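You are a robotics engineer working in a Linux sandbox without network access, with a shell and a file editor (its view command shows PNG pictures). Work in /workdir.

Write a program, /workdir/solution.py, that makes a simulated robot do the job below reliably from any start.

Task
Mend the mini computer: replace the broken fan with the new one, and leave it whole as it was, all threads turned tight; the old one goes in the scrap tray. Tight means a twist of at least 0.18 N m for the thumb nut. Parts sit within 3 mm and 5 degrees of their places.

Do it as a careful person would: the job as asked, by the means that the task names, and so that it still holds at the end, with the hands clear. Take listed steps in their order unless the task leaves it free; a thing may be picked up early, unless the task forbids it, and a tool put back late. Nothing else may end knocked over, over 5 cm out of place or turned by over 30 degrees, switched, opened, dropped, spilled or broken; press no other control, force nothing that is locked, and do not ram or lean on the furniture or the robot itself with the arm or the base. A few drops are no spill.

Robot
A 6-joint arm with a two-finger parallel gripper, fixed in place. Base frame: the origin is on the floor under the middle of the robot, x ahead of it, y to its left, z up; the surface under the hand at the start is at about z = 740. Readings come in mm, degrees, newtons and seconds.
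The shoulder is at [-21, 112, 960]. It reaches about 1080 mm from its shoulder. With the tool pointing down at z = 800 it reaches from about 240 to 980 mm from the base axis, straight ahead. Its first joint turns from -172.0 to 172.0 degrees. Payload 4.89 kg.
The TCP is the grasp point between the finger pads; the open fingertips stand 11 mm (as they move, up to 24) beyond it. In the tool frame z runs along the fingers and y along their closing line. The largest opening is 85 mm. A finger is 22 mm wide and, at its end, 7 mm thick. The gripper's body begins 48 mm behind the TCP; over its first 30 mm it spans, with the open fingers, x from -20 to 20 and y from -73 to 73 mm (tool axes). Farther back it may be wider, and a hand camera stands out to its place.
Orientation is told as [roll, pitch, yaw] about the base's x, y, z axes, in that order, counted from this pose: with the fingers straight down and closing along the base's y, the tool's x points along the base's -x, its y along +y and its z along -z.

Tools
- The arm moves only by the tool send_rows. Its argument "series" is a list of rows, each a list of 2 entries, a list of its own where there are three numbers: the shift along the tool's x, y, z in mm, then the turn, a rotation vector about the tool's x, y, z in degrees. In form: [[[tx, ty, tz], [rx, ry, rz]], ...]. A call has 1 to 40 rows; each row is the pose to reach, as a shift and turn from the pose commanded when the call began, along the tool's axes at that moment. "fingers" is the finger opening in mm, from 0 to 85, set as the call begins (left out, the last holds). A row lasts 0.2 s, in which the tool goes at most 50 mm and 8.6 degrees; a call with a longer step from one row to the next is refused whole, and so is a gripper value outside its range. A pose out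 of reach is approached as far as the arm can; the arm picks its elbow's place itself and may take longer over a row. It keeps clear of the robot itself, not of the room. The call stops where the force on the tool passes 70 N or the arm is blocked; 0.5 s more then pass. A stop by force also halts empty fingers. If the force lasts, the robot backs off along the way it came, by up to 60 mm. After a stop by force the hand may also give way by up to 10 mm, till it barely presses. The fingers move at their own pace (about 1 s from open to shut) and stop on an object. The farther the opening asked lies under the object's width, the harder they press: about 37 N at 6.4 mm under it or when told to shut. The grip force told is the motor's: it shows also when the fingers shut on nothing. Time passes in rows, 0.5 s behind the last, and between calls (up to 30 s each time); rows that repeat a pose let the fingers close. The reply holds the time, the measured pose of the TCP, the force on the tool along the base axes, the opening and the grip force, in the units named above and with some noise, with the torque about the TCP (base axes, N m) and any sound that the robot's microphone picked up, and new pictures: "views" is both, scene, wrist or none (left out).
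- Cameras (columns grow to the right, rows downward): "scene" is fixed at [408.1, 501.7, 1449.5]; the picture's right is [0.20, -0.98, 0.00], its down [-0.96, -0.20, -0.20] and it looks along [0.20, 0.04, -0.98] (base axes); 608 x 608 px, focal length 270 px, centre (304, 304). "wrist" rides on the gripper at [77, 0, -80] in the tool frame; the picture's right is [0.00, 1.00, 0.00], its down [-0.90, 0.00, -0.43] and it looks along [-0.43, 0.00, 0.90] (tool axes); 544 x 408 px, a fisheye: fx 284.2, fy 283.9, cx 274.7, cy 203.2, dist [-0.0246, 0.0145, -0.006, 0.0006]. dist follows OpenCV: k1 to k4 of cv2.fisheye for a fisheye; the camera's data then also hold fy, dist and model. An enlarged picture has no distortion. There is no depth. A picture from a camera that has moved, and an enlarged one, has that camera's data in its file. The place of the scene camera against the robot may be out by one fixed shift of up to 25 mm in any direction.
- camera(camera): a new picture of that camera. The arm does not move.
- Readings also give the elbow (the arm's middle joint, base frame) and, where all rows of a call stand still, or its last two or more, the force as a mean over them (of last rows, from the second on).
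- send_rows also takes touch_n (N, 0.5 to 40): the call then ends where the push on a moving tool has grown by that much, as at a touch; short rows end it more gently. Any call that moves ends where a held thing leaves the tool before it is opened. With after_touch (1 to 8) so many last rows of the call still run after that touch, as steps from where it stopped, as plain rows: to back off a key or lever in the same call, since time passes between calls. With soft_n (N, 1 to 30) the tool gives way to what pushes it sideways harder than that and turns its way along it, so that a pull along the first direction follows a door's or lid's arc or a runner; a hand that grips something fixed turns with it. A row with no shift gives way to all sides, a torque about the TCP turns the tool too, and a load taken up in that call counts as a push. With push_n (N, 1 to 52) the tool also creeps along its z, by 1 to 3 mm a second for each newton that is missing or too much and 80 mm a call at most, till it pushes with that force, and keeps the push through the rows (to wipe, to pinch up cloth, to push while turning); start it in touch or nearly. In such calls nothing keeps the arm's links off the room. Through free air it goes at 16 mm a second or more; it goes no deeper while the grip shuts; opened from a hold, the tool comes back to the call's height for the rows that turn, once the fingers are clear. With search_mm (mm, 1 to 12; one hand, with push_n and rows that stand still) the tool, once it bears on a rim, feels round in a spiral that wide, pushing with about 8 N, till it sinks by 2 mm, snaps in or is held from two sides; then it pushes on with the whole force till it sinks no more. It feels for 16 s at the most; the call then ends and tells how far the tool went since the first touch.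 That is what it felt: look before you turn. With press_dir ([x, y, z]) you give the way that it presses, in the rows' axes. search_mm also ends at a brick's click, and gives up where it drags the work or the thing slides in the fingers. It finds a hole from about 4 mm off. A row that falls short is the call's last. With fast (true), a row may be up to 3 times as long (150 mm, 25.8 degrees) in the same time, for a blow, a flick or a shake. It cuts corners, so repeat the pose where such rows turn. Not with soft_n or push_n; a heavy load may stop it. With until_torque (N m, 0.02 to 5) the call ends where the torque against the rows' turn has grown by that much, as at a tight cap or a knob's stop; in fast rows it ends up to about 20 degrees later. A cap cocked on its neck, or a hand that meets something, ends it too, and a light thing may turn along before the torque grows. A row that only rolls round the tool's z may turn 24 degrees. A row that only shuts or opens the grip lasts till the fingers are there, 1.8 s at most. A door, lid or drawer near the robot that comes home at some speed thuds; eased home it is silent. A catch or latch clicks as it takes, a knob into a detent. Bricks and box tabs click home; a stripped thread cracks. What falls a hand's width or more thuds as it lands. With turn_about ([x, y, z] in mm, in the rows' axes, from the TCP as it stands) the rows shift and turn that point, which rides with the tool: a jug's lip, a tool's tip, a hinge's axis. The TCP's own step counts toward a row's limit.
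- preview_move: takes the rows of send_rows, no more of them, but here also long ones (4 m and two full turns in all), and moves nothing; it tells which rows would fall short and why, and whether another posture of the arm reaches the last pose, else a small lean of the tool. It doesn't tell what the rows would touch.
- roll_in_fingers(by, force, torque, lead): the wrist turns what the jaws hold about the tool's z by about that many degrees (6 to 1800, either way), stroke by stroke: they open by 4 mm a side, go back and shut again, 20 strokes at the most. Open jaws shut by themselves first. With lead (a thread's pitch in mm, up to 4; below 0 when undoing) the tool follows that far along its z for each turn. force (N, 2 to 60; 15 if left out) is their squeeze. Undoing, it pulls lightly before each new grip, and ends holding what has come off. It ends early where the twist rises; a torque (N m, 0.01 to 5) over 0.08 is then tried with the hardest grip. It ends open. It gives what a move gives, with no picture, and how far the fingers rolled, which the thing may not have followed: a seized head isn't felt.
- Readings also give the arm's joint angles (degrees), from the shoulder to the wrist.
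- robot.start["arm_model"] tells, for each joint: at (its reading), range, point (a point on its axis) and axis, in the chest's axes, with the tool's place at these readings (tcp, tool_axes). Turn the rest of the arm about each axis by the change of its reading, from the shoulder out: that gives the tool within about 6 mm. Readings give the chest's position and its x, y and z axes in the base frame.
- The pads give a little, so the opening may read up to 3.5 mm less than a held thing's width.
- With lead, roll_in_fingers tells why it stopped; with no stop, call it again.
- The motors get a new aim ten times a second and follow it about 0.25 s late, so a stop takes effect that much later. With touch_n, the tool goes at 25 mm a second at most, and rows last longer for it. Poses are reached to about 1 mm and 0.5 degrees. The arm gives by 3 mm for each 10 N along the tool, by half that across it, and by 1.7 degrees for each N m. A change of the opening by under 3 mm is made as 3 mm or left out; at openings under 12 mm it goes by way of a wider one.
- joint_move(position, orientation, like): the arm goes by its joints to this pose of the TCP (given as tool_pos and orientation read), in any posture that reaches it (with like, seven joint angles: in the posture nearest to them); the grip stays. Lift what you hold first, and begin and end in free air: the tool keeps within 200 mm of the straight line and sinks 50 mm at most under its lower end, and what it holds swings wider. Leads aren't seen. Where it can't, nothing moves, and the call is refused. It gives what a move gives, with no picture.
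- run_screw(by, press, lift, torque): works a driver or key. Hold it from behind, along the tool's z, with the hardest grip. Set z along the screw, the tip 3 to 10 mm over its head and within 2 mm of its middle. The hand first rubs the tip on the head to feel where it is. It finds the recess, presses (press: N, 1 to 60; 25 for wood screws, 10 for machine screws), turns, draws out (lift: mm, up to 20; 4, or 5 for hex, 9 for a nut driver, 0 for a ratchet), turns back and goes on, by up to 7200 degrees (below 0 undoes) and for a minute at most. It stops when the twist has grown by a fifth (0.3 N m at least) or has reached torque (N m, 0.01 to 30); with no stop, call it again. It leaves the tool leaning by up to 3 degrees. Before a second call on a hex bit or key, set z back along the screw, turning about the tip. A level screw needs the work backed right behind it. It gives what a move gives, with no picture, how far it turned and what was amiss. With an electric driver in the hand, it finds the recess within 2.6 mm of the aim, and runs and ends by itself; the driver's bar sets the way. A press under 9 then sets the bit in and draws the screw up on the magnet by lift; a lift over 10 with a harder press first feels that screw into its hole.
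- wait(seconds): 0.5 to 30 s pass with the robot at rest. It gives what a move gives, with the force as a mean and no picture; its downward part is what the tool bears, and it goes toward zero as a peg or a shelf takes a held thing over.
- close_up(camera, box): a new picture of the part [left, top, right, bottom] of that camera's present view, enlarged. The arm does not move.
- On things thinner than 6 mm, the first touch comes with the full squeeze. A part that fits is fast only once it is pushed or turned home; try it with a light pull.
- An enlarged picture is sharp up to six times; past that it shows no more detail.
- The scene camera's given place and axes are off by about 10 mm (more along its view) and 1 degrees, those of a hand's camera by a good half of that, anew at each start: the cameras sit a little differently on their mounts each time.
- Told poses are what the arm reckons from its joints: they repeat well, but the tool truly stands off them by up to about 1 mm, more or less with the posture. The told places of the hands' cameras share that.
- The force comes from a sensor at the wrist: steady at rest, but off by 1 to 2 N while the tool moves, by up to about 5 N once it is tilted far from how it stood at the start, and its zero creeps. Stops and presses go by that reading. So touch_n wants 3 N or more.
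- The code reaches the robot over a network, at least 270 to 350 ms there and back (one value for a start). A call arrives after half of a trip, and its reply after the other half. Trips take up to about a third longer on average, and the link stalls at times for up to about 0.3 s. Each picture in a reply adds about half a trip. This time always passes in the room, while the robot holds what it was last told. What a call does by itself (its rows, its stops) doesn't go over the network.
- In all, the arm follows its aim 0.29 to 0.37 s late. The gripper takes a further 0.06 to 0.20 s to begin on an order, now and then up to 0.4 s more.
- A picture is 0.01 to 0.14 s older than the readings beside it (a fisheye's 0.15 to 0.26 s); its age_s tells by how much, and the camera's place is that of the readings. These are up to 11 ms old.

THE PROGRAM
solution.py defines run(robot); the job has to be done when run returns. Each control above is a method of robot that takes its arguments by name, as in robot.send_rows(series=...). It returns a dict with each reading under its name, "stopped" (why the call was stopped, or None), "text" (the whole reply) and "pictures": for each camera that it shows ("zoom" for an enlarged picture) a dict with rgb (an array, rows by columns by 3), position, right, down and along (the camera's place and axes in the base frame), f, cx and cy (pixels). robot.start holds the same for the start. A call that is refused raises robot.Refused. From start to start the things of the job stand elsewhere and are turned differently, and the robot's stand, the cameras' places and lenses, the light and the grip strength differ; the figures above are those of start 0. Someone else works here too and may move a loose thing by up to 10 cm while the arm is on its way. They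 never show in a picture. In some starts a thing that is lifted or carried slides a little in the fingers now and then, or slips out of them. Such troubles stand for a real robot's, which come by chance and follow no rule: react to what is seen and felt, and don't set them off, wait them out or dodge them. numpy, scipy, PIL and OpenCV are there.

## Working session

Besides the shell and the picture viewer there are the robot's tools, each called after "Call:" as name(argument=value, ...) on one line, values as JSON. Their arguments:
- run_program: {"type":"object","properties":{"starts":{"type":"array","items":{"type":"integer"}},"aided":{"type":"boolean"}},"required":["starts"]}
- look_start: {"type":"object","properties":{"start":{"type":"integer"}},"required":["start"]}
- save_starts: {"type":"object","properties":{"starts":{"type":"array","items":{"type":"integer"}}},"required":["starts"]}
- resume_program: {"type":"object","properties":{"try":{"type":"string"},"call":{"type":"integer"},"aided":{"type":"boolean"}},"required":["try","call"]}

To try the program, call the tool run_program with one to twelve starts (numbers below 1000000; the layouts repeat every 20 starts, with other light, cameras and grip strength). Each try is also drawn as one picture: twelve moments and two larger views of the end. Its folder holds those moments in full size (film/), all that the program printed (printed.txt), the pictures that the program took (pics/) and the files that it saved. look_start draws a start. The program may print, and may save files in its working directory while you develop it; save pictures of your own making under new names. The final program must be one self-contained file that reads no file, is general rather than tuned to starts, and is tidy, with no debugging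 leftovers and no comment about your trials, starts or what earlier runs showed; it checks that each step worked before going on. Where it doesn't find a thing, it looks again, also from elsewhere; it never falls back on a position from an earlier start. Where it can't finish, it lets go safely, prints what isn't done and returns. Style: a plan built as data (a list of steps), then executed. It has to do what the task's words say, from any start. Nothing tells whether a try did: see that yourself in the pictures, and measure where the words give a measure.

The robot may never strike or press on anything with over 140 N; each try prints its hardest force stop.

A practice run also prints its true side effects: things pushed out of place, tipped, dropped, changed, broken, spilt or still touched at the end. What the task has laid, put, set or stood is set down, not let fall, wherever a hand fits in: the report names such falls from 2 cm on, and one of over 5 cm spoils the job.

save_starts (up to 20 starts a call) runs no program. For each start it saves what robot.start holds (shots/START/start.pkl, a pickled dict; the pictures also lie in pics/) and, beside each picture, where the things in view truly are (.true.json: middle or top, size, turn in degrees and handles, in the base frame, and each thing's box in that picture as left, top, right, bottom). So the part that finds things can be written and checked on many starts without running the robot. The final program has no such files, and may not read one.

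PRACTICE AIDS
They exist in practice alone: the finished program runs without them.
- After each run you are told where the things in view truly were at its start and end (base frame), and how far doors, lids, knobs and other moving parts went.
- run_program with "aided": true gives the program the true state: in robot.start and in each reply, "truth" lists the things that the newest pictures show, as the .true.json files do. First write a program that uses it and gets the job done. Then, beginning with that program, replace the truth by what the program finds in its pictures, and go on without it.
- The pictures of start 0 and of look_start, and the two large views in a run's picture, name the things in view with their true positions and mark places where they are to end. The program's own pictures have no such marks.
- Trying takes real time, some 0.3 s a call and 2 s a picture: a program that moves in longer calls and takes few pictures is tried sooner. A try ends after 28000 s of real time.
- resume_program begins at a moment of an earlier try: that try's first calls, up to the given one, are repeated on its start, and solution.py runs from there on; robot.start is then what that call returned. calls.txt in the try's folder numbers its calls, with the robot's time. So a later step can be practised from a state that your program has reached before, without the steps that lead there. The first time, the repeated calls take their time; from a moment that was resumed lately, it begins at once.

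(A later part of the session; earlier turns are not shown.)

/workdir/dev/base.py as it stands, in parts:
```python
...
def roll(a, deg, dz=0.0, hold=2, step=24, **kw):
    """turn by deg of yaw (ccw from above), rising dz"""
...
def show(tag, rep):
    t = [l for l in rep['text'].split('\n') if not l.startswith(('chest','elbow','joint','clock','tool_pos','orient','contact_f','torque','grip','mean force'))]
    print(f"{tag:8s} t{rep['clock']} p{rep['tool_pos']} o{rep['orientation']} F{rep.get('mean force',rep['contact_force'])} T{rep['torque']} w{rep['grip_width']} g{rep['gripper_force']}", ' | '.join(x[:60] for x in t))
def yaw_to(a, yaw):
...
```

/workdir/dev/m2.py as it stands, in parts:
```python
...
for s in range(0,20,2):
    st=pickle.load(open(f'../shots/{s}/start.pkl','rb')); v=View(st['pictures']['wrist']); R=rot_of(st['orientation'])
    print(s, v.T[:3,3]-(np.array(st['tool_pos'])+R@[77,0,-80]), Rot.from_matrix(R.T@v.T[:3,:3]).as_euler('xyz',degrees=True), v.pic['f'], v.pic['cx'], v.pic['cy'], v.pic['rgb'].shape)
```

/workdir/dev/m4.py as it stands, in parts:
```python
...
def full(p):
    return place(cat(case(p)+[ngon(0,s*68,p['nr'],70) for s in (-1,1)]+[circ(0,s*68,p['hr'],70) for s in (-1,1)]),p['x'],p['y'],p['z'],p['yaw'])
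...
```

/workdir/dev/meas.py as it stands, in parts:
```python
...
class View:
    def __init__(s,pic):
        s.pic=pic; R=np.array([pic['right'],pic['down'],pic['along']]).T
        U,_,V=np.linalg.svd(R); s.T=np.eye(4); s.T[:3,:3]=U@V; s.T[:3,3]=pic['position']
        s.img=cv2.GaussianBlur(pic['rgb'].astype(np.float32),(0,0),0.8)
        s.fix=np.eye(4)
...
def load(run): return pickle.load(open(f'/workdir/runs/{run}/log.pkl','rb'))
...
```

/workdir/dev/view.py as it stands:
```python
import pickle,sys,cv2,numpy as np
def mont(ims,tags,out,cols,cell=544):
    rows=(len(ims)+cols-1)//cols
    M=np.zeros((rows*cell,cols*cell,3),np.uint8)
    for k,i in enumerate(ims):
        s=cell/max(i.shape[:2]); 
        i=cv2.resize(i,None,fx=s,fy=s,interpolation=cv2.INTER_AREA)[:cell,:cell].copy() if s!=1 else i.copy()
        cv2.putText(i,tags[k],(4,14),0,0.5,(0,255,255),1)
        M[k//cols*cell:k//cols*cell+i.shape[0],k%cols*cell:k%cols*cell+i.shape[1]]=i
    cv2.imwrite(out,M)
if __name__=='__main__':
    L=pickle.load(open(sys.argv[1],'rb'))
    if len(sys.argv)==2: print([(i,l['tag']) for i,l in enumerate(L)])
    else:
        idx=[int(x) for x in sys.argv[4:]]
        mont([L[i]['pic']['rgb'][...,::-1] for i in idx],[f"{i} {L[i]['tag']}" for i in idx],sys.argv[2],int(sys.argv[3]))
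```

View /workdir/m2.png

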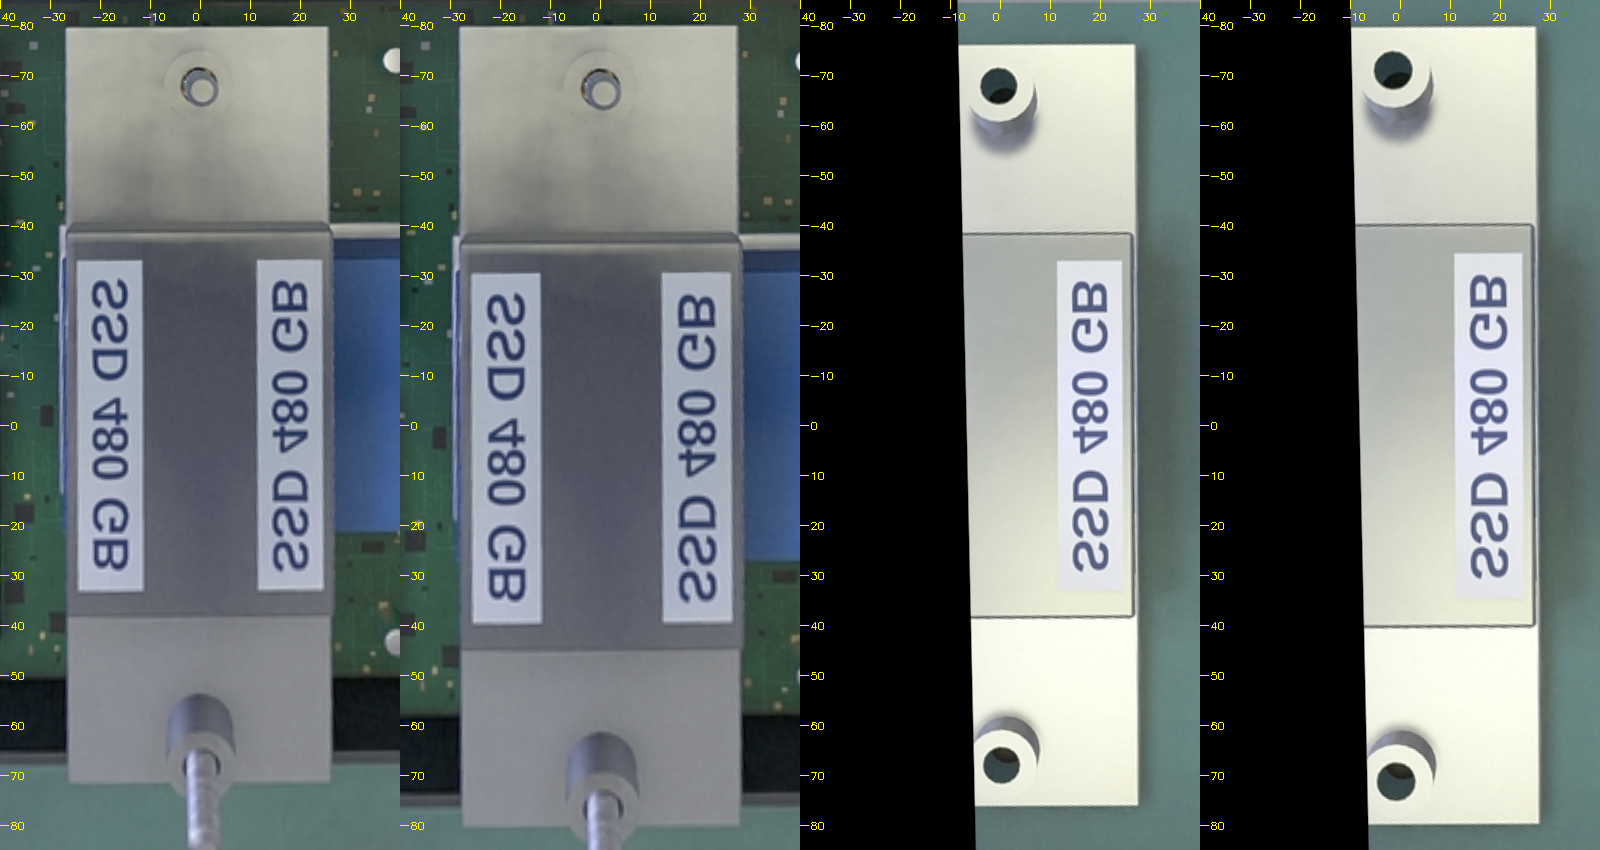

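```bash
mkdir -p /workdir/src; cd /workdir/src; cat > a_core.py <<'E'
"""Replace the broken fan of the mini computer and leave the computer whole.

The parts are found by fitting models of their edges to pictures from the wrist camera, which is
first calibrated on the computer itself.  Lengths are in mm, angles in degrees, forces in N.
A pose is a 4 x 4 matrix.  The frame of a thing has its origin in the middle of its underside.
The frame of the hand has its origin at the TCP, z up the fingers and y along their closing line.
"""
import itertools
import math

import cv2
import numpy as np
from numpy.lib.stride_tricks import sliding_window_view
from numpy.linalg import inv, norm
from scipy.spatial.transform import Rotation

BENCH_Z = 740.0         # rough height of the bench; the true one is felt
PITCH = 1.0             # of the studs' thread
STUD_Y, STUD_TOP = 68.0, 64.4
TOOL_AXES = np.diag([-1.0, 1.0, -1.0])      # the tool's axes in the frame of the hand


class Trouble(Exception):
    """An attempt has failed; the step may be tried again."""


class Stuck(Exception):
    """The job cannot go on."""


# ---------------------------------------------------------------------------------------- poses

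def pose(x=0.0, y=0.0, z=0.0, roll=0.0, pitch=0.0, yaw=0.0):
    matrix = np.eye(4)
    matrix[:3, :3] = Rotation.from_euler("xyz", [roll, pitch, yaw], degrees=True).as_matrix()
    matrix[:3, 3] = x, y, z
    return matrix


def numbers(matrix):
    """x, y, z, roll, pitch and yaw of a pose."""
    return np.r_[matrix[:3, 3], Rotation.from_matrix(matrix[:3, :3]).as_euler("xyz", degrees=True)]


def apply(matrix, points):
    return points @ matrix[:3, :3].T + matrix[:3, 3]


def raised(matrix, height):
    return pose(z=height) @ matrix


def yaw_of(matrix):
    return math.degrees(math.atan2(matrix[1, 0], matrix[0, 0]))


def tilt_of(matrix):
    return math.degrees(math.acos(np.clip(matrix[2, 2], -1, 1)))


def wrap(angle, period=360.0):
    return (angle + period / 2) % period - period / 2


# --------------------------------------------------------------------------------------- shapes

def box(x0, x1, y0, y1):
    (x0, x1), (y0, y1) = sorted((x0, x1)), sorted((y0, y1))
    return np.array([(x0, y0), (x1, y0), (x1, y1), (x0, y1)], float)


def oblong(length, width):
    return box(-length / 2, length / 2, -width / 2, width / 2)


def disc(radius, x=0.0, y=0.0, sides=24):
    """A regular polygon whose flats lie at that radius."""
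    angle = (np.arange(sides) + 0.5) * 2 * np.pi / sides
    return np.c_[np.cos(angle), np.sin(angle)] * radius / math.cos(math.pi / sides) + (x, y)


class Solid:
    """An upright convex prism, kept as its bounding planes."""

    def __init__(self, outline, low, high):
        side = np.roll(outline, -1, 0) - outline
        outward = np.c_[side[:, 1], -side[:, 0]] / norm(side, axis=1)[:, None]
        self.normals = np.r_[np.c_[outward, np.zeros(len(side))], [(0, 0, 1), (0, 0, -1)]]
        self.offsets = np.r_[(outward * outline).sum(1), high, -low]
        self.corners = np.array([(x, y, z) for x, y in outline for z in (low, high)])

    def distance(self, points):
        return (points @ self.normals.T - self.offsets).max(-1)

    def hides(self, eye, points, grow):
        """Whether the prism, grown by so much, lies between the eye and each point."""
        room = self.offsets + grow - self.normals @ eye
        rate = (points - eye) @ self.normals.T
        meet = room / np.where(np.abs(rate) < 1e-9, 1e-9, rate)
        enter = np.where(rate <= -1e-9, meet, 0).max(1)
        leave = np.where(rate > -1e-9, meet, 1).min(1)
        return enter < np.minimum(leave, 1)


class Shape:
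    """What a thing looks like: its edges, its solid body, its symmetry and its colour."""

    def __init__(self, lines, solids, symmetry=360, tint=None, spots=(), spacing=4.0):
        points, tangents = [], []
        for outline, z in lines:
            for start, end in zip(outline, np.roll(outline, -1, 0)):
                count = max(1, round(norm(end - start) / spacing))
                for share in (np.arange(count) + 0.5) / count:
                    points.append((*(start + share * (end - start)), z))
                    tangents.append((*(end - start) / norm(end - start), 0))
        self.points, self.tangents = np.array(points), np.array(tangents)
        self.solids = [Solid(*solid) for solid in solids]
        self.corners = np.concatenate([solid.corners for solid in self.solids])
        self.height = self.corners[:, 2].max()
        self.radius = norm(self.corners[:, :2], axis=1).max()
        self.symmetry, self.tint, self.spots = symmetry, tint, np.array(spots, float)


def is_red(r, g, b):
    return (r > 1.5 * g) & (r > 1.3 * b)


def is_blue(r, g, b):
    return (b > 1.5 * r) & (b > 1.15 * g)


def is_orange(r, g, b):
    return (r > 1.25 * g) & (r > 1.7 * b)


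def is_yellow(r, g, b):
    return (g > 1.6 * b) & (r > 0.95 * g) & (r < 1.7 * g)


def is_grey(r, g, b):
    return np.maximum.reduce([r, g, b]) < 1.5 * np.minimum.reduce([r, g, b])


def block(outline, height):
    """The edges of a prism that stands on z = 0."""
    return [(outline, height), (outline, 0)]


def walls(length, width, thickness, height):
    x, y = length / 2, width / 2
    return [(outline, 0, height) for s in (-1, 1) for outline in
            (box(-x, x, s * y, s * (y - thickness)), box(s * x, s * (x - thickness), -y, y))]


def fan_shape(tint):
    return Shape(block(oblong(50, 50), 15) + [(disc(23.4, sides=36), 15), (disc(10.3), 14.3)],
                 [(oblong(50, 50), 0, 15)], 90, tint,
                 [(x, y, 14.3) for x, y in disc(5, sides=6)], spacing=3)


SIDES = (-1, 1)
NUT = Shape(block(disc(12.6, sides=12), 14) + [(disc(3.25), 14)], [(disc(12.6, sides=12), 0, 14)],
            30, is_grey, [(x, y, 14) for x, y in disc(8, sides=6)], spacing=2)
BRACE = Shape(block(oblong(160, 18), 8) + [(disc(3.63, s * STUD_Y), 8) for s in SIDES],
              [(oblong(160, 18), 0, 8)], 180, is_red, [(x, 0, 8) for x in range(-50, 51, 10)])
CADDY = Shape([(oblong(159.6, 55.8), 3.4), (oblong(76.8, 53.6), 11.8)]
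              + [(box(-33, 33, s * 11.5, s * 24.5), 11.8) for s in SIDES]
              + [(disc(3.7, s * STUD_Y), 12) for s in SIDES],
              [(oblong(159.6, 55.8), 0, 3.4), (oblong(76.8, 53.6), 0, 11.8)]
              + [(disc(7, s * STUD_Y, sides=8), 0, 12) for s in SIDES],
              180, is_grey, [(x, s * 10, 11.8) for x in (-30, 0, 30) for s in SIDES])
DUCT = Shape(block(oblong(104.6, 59), 18)
             + [(box(x - 2.4, x + 2.4, -17.9, 17.9), 18) for x in (-37.85, -27.85, -17.85, -7.85)],
             [(oblong(104.6, 59), 0, 18)], 360, is_blue,
             [(x, s * 24, 18) for x in (-40, -20, 0, 20, 40) for s in SIDES])
OLD_FAN, NEW_FAN = fan_shape(is_grey), fan_shape(is_orange)
TRAY = Shape([(oblong(119, 99), 30), (oblong(114, 94), 30)], walls(119, 99, 2.5, 30), 180, is_yellow,
             [(s * 45, y, 4) for y in (-30, 0, 30) for s in SIDES], spacing=5)
CASE = Shape([(oblong(180, 180), 25.8), (oblong(174.3, 174.3), 25.8), (box(-32.7, 79, -32.55, 32.55), 17.7)]
             + [(box(-75.85, -50.2, s * 8.15, s * 75.8), 10.4) for s in SIDES]
             + [(box(-70.2, -56.8, s * (y - 5.7), s * (y + 5.7)), 10.9)
                for y in (18.5, 34.5, 50.5, 66.5) for s in SIDES]
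             + [(disc(3, x, s * 72, sides=12), 13.8) for x in (50, 60, 70) for s in SIDES],
             walls(180, 180, 2.85, 25.8)
             + [(oblong(180, 180), 0, 7), (box(-32.7, 79, -32.55, 32.55), 0, 17.7), (box(29, 79, -26, 26), 0, 33)]
             + [(disc(5, 0, s * STUD_Y, sides=6), 0, 36.4) for s in SIDES]
             + [(disc(3, 0, s * STUD_Y, sides=6), 0, STUD_TOP) for s in SIDES])


def finger_reach(opening):
    """How far the fingertips stand beyond the TCP; they swing on links as they close."""
    return math.sqrt(57.5 ** 2 - (opening / 2 - 5.5) ** 2) - 33.4


def hand_solids(opening):
    """The pads, the links behind them and the body of the gripper."""
    tip, y = -finger_reach(opening), opening / 2
    return [Solid(box(-20, 20, -73, 73), 48, 140)] + [Solid(*solid) for s in SIDES for solid in (
        (box(-11, 11, s * y, s * (y + 7.5)), tip, tip + 38),
        (box(-8, 8, s * (y + 7), s * (y + 14)), tip + 10, tip + 38),
        (box(-14, 14, s * (y + 5), s * (y + 24)), tip + 28, tip + 55),
        (box(-20, 20, s * (y + 2), s * max(y + 30, 62)), tip + 45, 50))]


class Thing:
    """A thing of the job and what is known of its whereabouts."""

    def __init__(self, name, shape, seat=None, width=0.0, grip_height=0.0, lead_in=0.0):
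        self.name, self.shape = name, shape
        self.seat = seat                    # its place, in the frame of the case
        self.width = width                  # between the faces that are gripped
        self.grip_height = grip_height      # of the fingertips over its underside
        self.lead_in = lead_in              # over its seat, where it first meets what guides it
        self.pose = None                    # in the base frame, while that is known
        self.seated = False
        self.spot = None                    # kept free for it on the mat


# --------------------------------------------------------------------------------------- vision

class View:
    """A picture, and the pose of the camera that took it (x right, y down, z along)."""

    def __init__(self, picture, camera, hand=None, opening=0.0):
        self.lens, self.camera, self.hand, self.opening = picture, camera, hand, opening
        self.image = cv2.GaussianBlur(picture["rgb"].astype(np.float32), (0, 0), 0.9)

    def project(self, points, camera=None):
        return project(self.lens, self.camera if camera is None else camera, points)

    def sample(self, pixels):
        pixels = pixels.astype(np.float32)
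        return cv2.remap(self.image, pixels[..., 0], pixels[..., 1], cv2.INTER_LINEAR,
                         borderMode=cv2.BORDER_REPLICATE)

    def shows(self, points, bodies=()):
        """Which points lie in the picture, clear of the hand and of the (solids, pose, grow) bodies."""
        pixels = self.project(points)
        size = np.array(self.image.shape[1::-1])
        ahead = apply(inv(self.camera), points)
        seen = ((pixels > 3) & (pixels < size - 4)).all(1) & (ahead[:, 2] > 0.53 * norm(ahead, axis=1))
        if self.hand is not None:
            bodies = [*bodies, (hand_solids(self.opening), self.hand, 0.7)]
        for solids, place, grow in bodies:
            eye, local = apply(inv(place), self.camera[:3, 3]), apply(inv(place), points)
            for solid in solids:
                seen &= ~solid.hides(eye, local, grow)
        return seen

    def scale(self, point):
        """Pixels to the mm at a point."""
        return norm(self.project(point + self.camera[:3, 0]) - self.project(point))

    def edges(self, points, tangents, reach):
        """The nearest clear edge across each model edge: its pixel, the normal, and if there is one."""
        pixels = self.project(points)
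        along = self.project(points + 0.1 * tangents) - pixels
        along /= norm(along, axis=1)[:, None] + 1e-9
        across = np.c_[-along[:, 1], along[:, 0]]
        steps = np.arange(-math.ceil(reach) - 1, math.ceil(reach) + 1.25, 0.5)
        line = pixels[:, None] + steps[None, :, None] * across[:, None]
        profile = np.mean([self.sample(line + k * along[:, None]) for k in (-2, 0, 2)], 0)
        slope = norm(profile[:, 2:] - profile[:, :-2], axis=2)
        before, middle, after, steps = slope[:, :-2], slope[:, 1:-1], slope[:, 2:], steps[2:-2]
        merit = np.minimum(middle, 20) * np.exp(-(steps / reach) ** 2) * ((middle > before) & (middle >= after))
        best = np.arange(len(points)), merit.argmax(1)
        bend = np.minimum(before[best] - 2 * middle[best] + after[best], -1e-6)
        shift = steps[best[1]] + 0.25 * np.clip((before[best] - after[best]) / bend, -1, 1)
        return pixels + shift[:, None] * across, across, (merit[best] > 0) & (middle[best] > 3)


def project(lens, camera, points):
    local = (points - camera[:3, 3]) @ camera[:3, :3]
    if "dist" in lens:
        off_axis = np.hypot(local[..., 0], local[..., 1]) + 1e-9
        angle = np.arctan2(off_axis, local[..., 2])
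        factor = angle * np.polyval([*lens["dist"][::-1], 1], angle ** 2) / off_axis
    else:
        factor = 1 / np.maximum(local[..., 2], 1e-3)
    return np.stack([lens["cx"] - 0.5 + lens["f"] * factor * local[..., 0],
                     lens["cy"] - 0.5 + lens.get("fy", lens["f"]) * factor * local[..., 1]], -1)


def camera_of(picture):
    """The pose that a picture tells for its camera."""
    camera = np.eye(4)
    axes = np.array([picture["right"], picture["down"], picture["along"]], float).T
    camera[:3, :3], camera[:3, 3] = Rotation.from_matrix(axes).as_matrix(), picture["position"]
    return camera


def plane_grid(place, half, step, z=0.0):
    """Points of a square grid, so many steps to each side, in a plane of that frame."""
    x, y = np.meshgrid(*[np.arange(-half, half + 1) * step] * 2, indexing="ij")
    return apply(place, np.stack([x, y, np.full(x.shape, z)], -1))


def edge_field(view, grid):
    """Edge directions on a grid, as complex numbers of twice the angle and of size up to one."""
    flat = view.sample(view.project(grid))
    slope = (cv2.Sobel(flat, cv2.CV_32F, 0, 1) + 1j * cv2.Sobel(flat, cv2.CV_32F, 1, 0)) / 8
    field = (slope ** 2).sum(2)
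    field = (field / (np.abs(field) + 16)).astype(np.complex64)
    return cv2.GaussianBlur(field.view(np.float32).reshape(*field.shape, 2), (0, 0), 0.9).view(np.complex64)[..., 0]


def match(view, shape, guess, radius, turn, step, count=1):
    """Slide and turn a shape in the plane of the guess; the best (score, pose) pairs."""
    upper = np.flatnonzero(shape.points[:, 2] > 0)
    upper = upper[::max(1, len(upper) // 150)]
    points, tangents = shape.points[upper], shape.tangents[upper]
    levels, level = np.unique(np.round(points[:, 2] / step / 2) * step * 2, return_inverse=True)
    slide, margin = math.ceil(radius / step), math.ceil(shape.radius / step) + 1
    fields = [edge_field(view, plane_grid(guess, slide + margin, step, points[level == k, 2].mean()))
              for k in range(len(levels))]
    windows = sliding_window_view(np.array(fields), (2 * slide + 1,) * 2, axis=(1, 2))
    turn = min(turn, shape.symmetry / 2)
    yaws = np.linspace(-turn, turn, 2 * math.ceil(math.radians(turn) * shape.radius / step / 2) + 1)
    scores = []
    for yaw in yaws:
        cells = np.round(apply(pose(yaw=yaw), points)[:, :2] / step).astype(int) + margin
        along = apply(pose(yaw=yaw), tangents)
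        weights = -(along[:, 0] - 1j * along[:, 1]).astype(np.complex64) ** 2 / len(points)
        scores.append(np.tensordot(weights, windows[level, cells[:, 0], cells[:, 1]], 1).real)
    score, best_yaw = np.max(scores, 0), yaws[np.argmax(scores, 0)]
    found, apart = [], math.ceil(6 / step)
    for _ in range(count):
        i, j = np.unravel_index(score.argmax(), score.shape)
        found.append((score[i, j], guess @ pose((i - slide) * step, (j - slide) * step, yaw=best_yaw[i, j])))
        score[max(0, i - apart):i + apart + 1, max(0, j - apart):j + apart + 1] = -1
    return found


def solve(residuals, start, doubt, tolerance):
    """Robust least squares, in which the unknowns are drawn to zero by their doubt."""
    values = np.array(start, float)
    for _ in range(4):
        errors = residuals(values)
        slopes = np.array([residuals(values + nudge) - errors for nudge in np.eye(len(values)) * 0.01]).T / 0.01
        weights = 1 / (tolerance ** 2 + errors ** 2) / 4
        values -= np.linalg.solve(slopes.T @ (slopes * weights[:, None]) + np.diag(doubt ** -2.0),
                                  slopes.T @ (errors * weights) + values / doubt ** 2)
    return values


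def refine(view, shape, guess, doubt, bodies=(), reach=2.5):
    """Draw a shape's edges onto those of the picture; its pose and the share of them that agree."""
    doubt, change, place = np.array(doubt, float), np.zeros(6), guess
    scale = view.scale(guess[:3, 3])
    for share in (1, 0.6, 0.35, 0.2, 0.1):
        seen = view.shows(apply(place, shape.points), [*bodies, (shape.solids, place, -0.25)])
        if seen.sum() < max(20, 0.15 * len(seen)):
            return place, 0.0
        points, span = shape.points[seen], max(2.0, reach * share * scale)
        pixels, across, clear = view.edges(apply(place, points), shape.tangents[seen] @ place[:3, :3].T, span)

        def residuals(values):
            return ((view.project(apply(guess @ pose(*values), points)) - pixels) * across).sum(1)[clear]

        change = solve(residuals, change, doubt, span / 4)
        place = guess @ pose(*change)
    agreement = (np.abs(residuals(change)) < max(0.9, 0.25 * scale)).sum() / len(points)
    return place, agreement


def has_tint(view, shape, place, bodies=()):
    if shape.tint is None:
        return True
    spots = apply(place, shape.spots)
    spots = spots[view.shows(spots, bodies)]
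    return len(spots) == 0 or shape.tint(*view.sample(view.project(spots)[None])[0].T).mean() > 0.5


# ------------------------------------------------------------------------------------------ arm

class Arm:
    """Moves the hand through poses in the base frame, and takes its pictures."""

    def __init__(self, robot):
        self.robot, self.reading = robot, robot.start
        self.aim = self.hand()                          # the pose last commanded
        self.lens = robot.start["pictures"]["wrist"]
        self.mount = inv(self.hand()) @ camera_of(self.lens)
        self.wrist_range = robot.start["arm_model"]["range"][-1][1] - 7

    def hand(self):
        return pose(*self.reading["tool_pos"], *self.reading["orientation"])

    def opening(self):
        return self.reading["grip_width"]

    def wrist(self, place):
        """The angle that the last joint will have at a pose."""
        bearing = [math.degrees(math.atan2(p[1, 3], p[0, 3])) for p in (self.hand(), place)]
        turn = yaw_of(self.hand()) - yaw_of(place) + bearing[1] - bearing[0]
        return wrap(self.reading["joint angles"][-1] + turn)

    def follow(self, path, **options):
        """Go through the poses, one to a row; tells whether the end was reached."""
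        rows = []
        for place in path:
            step = inv(self.aim) @ place
            turn = Rotation.from_matrix(step[:3, :3]).as_rotvec(degrees=True)
            rows.append([(TOOL_AXES @ step[:3, 3]).tolist(), (TOOL_AXES @ turn).tolist()])
        self.reading = self.robot.send_rows(series=rows, **options)
        if not self.reading["stopped"]:
            self.aim = path[-1]
            return True
        start, way, hand = self.aim, path[-1][:3, 3] - self.aim[:3, 3], self.hand()
        self.aim = hand.copy()
        if norm(way) > 1 and np.allclose(start[:3, :3], path[-1][:3, :3], atol=0.01):
            self.aim = pose(*way * (way @ (hand - start)[:3, 3]) / (way @ way)) @ start
        return False

    def move(self, place, step=40.0, **options):
        """Go straight to a pose, turning the way round that the wrist allows."""
        start, change = numbers(self.aim), numbers(place) - numbers(self.aim)
        wrist_turn = self.reading["joint angles"][-1] - self.wrist(place)
        change[5] = wrist_turn + wrap(change[5] - wrist_turn)
        rows = max(1, math.ceil(norm(change[:3]) / step), math.ceil(norm(change[3:]) / 8))
        shares = np.arange(1, rows + 1) / rows
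        if step > 10:
            shares = np.r_[0.4 / rows, (np.arange(1, rows + 1) - 0.3) / rows, 1, 1]
        path = [pose(*(start + share * change)) for share in shares]
        return all(self.follow(path[k:k + 40], **options) for k in range(0, len(path), 40))

    def go(self, place, step=40.0, **options):
        """Move through what should be free air."""
        if not self.move(place, step, **options):
            raise Trouble("the arm was stopped: " + self.reading["stopped"])

    def settle(self, place):
        """Come down onto a pose in short steps, and take out the arm's offset on the way."""
        for height in (2.4, 1.2, 0):
            self.go(raised(place, height), step=10)
            offset = numbers(inv(self.aim) @ self.hand())
            if height:
                self.aim = self.aim @ pose(*0.6 * offset)

    def spin(self, angle, rise=0.0, step=24.0, **options):
        """Turn the hand about its own axis, anticlockwise from above, after the fingers have moved."""
        rows = math.ceil(abs(angle) / step)
        first = 0 if "fingers" in options else 1
        return self.follow([self.aim @ pose(z=rise * k / rows, yaw=angle * k / rows)
                            for k in range(first, rows + 1)], **options)

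    def grip(self, opening):
        self.follow([self.aim], fingers=float(np.clip(opening, 0, 85)))

    def force(self):
        self.reading = self.robot.wait(seconds=0.5)
        return np.array(self.reading["mean force"])

    def look(self, points=None, margin=10.0):
        """A picture from the wrist: the whole view, or a close-up of the points."""
        if points is None:
            self.reading = self.robot.camera(camera="wrist")
            picture = self.reading["pictures"]["wrist"]
        else:
            around = np.concatenate([points + (x, y, 0) for x, y in oblong(2 * margin, 2 * margin)])
            pixels = project(self.lens, self.hand() @ self.mount, around)
            size = np.array(self.lens["rgb"].shape[1::-1])
            low = np.clip(pixels.min(0), size * 0.12, size * 0.75)
            high = np.clip(pixels.max(0), low + 40, size * 0.9)
            self.reading = self.robot.close_up(camera="wrist", box=[round(v) for v in (*low, *high)])
            picture = self.reading["pictures"]["zoom"]
        return View(picture, self.hand() @ self.mount, self.hand(), self.opening())
E
cd /workdir/dev; cat > t1.py <<'E'
import sys,time; sys.path.insert(0,'../src')
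from a_core import *
import pickle, meas
from view import mont
p=pickle.load(open('p0.pkl','rb')); fix=np.array([p[f'c{i}'] for i in range(6)])
def V(l):
    m=meas.mk(l,fix); return View(l['pic'],m.T@m.fix,pose(*l['p'],*l['o']),l['w'])
def draw(v,shape,place,bodies=(),im=None,hand=True):
    if im is None: im=v.lens['rgb'][...,::-1].copy(); im=(255*(im/255.)**0.7).astype(np.uint8)
    P=apply(place,shape.points); s=v.shows(P,[*bodies,(shape.solids,place,-0.25)])
    for u,k in zip(v.project(P),s):
        if k: cv2.circle(im,(int(round(u[0])),int(round(u[1]))),1,(0,255,255),-1)
    if hand and v.hand is not None:
      for so in hand_solids(v.opening)[1:]:
        u=v.project(apply(v.hand,so.corners)); h=cv2.convexHull(np.clip(u,-3000,3000).astype(np.int32)); cv2.polylines(im,[h],True,(255,0,255),1)
    return im
if __name__=='__main__':
    L7=meas.load('007_start0'); L8=meas.load('008_start0')
    ims=[]
    for l,sh,g in [(L7[1],NUT,None),(L7[10],BRACE,None),(L7[20],CADDY,None),(L8[1],DUCT,None),(L8[8],OLD_FAN,None),(L8[10],TRAY,pose(708,480,740.2,yaw=90)),(L8[15],CASE,pose(638,250,740.2)),(L7[4],NUT,pose(690,125,740.2))]:
        v=V(l); t=time.time()
        if g is None:
            gh={NUT:2,BRACE:.5,CADDY:2,DUCT:5,OLD_FAN:5}[sh]; g=v.hand@pose(z=-finger_reach(l['w'])-gh); doubt=[3,.5,3,1,3,1 if sh is not NUT else 15]
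            sc,g=match(v,sh,g,4,3 if sh is not NUT else 15,0.7)[0]; P,a=refine(v,sh,g,doubt); print(l['tag'],round(sc,2),np.round(numbers(inv(v.hand)@P),2),round(a,2),has_tint(v,sh,P),round(time.time()-t,2))
        else:
            sc,g=match(v,sh,g,12,15,1)[0]; P,a=refine(v,sh,g,[3,3,.5,.1,.1,5]); print(l['tag'],round(sc,2),np.round(numbers(P),2),round(a,2),has_tint(v,sh,P),round(time.time()-t,2))
        ims.append(draw(v,sh,P))
    mont(ims,['']*8,'../m1.png',4)
    v=V(L8[25])
    for sh in (NUT,BRACE,CADDY,DUCT,NEW_FAN,TRAY,CASE):
        t=time.time(); 
        for sc,g in match(v,sh,pose(640,230,740.2),270,180,2 if sh.radius>30 else 1.5,3):
            P,a=refine(v,sh,g,[3,3,.5,.1,.1,5],reach=4); print('   ',round(sc,2),np.round(numbers(P),1),round(a,2),has_tint(v,sh,P))
        print(round(time.time()-t,2))
E
python3 t1.py
```

```text
nuthand_z 0.73 [ -0.52   0.06 -26.     0.14   0.4    7.06] 0.82 True 0.01
bracehand_z 0.81 [  0.35   0.16 -24.23   0.02   0.49  -0.26] 0.94 True 0.02
caddyhand_z 0.75 [ -0.37  -0.24 -21.67   2.07  -0.17  -0.08] 0.95 True 0.03
ducthand_z 0.74 [ -0.2   -0.03 -24.78  -0.14   0.09  -0.13] 0.96 True 0.02
fanhand_z 0.56 [ -0.24  -0.1  -27.21  -0.    -0.29  -0.1 ] 0.83 True 0.01
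tray_z 0.8 [707.67 480.04 740.46   0.07  -0.01  89.8 ] 0.89 True 0.02
empty0_z 0.76 [637.76 250.24 740.16  -0.01   0.03  -0.22] 0.95 True 0.05
nuts_z 0.74 [689.66 125.1  740.13  -0.    -0.01   7.5 ] 0.86 True 0.01
    0.8 [749.6 123.9 740.1   0.    0.   -0.2] 0.85 True
    0.79 [689.5 124.4 740.2   0.   -0.    0.1] 0.81 True
    0.51 [539.2 -13.9 740.2   0.    0.    0.3] 0.53 False
0.12
    0.77 [540.   49.8 740.   -0.   -0.   89.8] 0.98 True
    0.54 [908.  460.  740.2   0.    0.   36.6] 0.0 True
    0.54 [540.1  57.8 740.1  -0.   -0.   89.8] 0.8 True
0.52
    0.73 [609.2  49.9 740.1   0.   -0.   89.8] 0.83 True
    0.49 [609.3  60.2 740.1  -0.   -0.  -90.1] 0.63 True
    0.47 [609.2  42.6 740.2  -0.   -0.  -90.1] 0.56 True
1.16
    0.76 [707.8  43.9 740.2  -0.   -0.   -0.3] 1.0 True
    0.62 [701.7  43.9 740.2  -0.   -0.   -0.3] 0.62 True
    0.59 [687.5  44.1 740.3  -0.    0.   -0.5] 0.63 True
0.87
    0.68 [577.1 428.5 740.1  -0.    0.  -24.4] 0.88 True
    0.66 [712.  483.4 740.2   0.   -0.   -0.2] 0.88 False
    0.44 [607.4  -5.9 740.2   0.   -0.   -1.5] 0.54 False
0.16
    0.8 [709.2 477.4 740.3   0.   -0.   90.2] 0.65 True
    0.69 [709.4 469.2 740.2   0.   -0.  -89.7] 0.43 True
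    0.68 [709.4 479.8 740.   -0.    0.   90.3] 0.59 True
0.62
    0.69 [638.1 249.8 739.8   0.    0.1  -0.2] 0.81 True
    0.43 [647.5 249.7 740.3   0.    0.   -0.2] 0.44 True
    0.42 [639.5 242.4 740.    0.   -0.    3. ] 0.32 True
2.11
```

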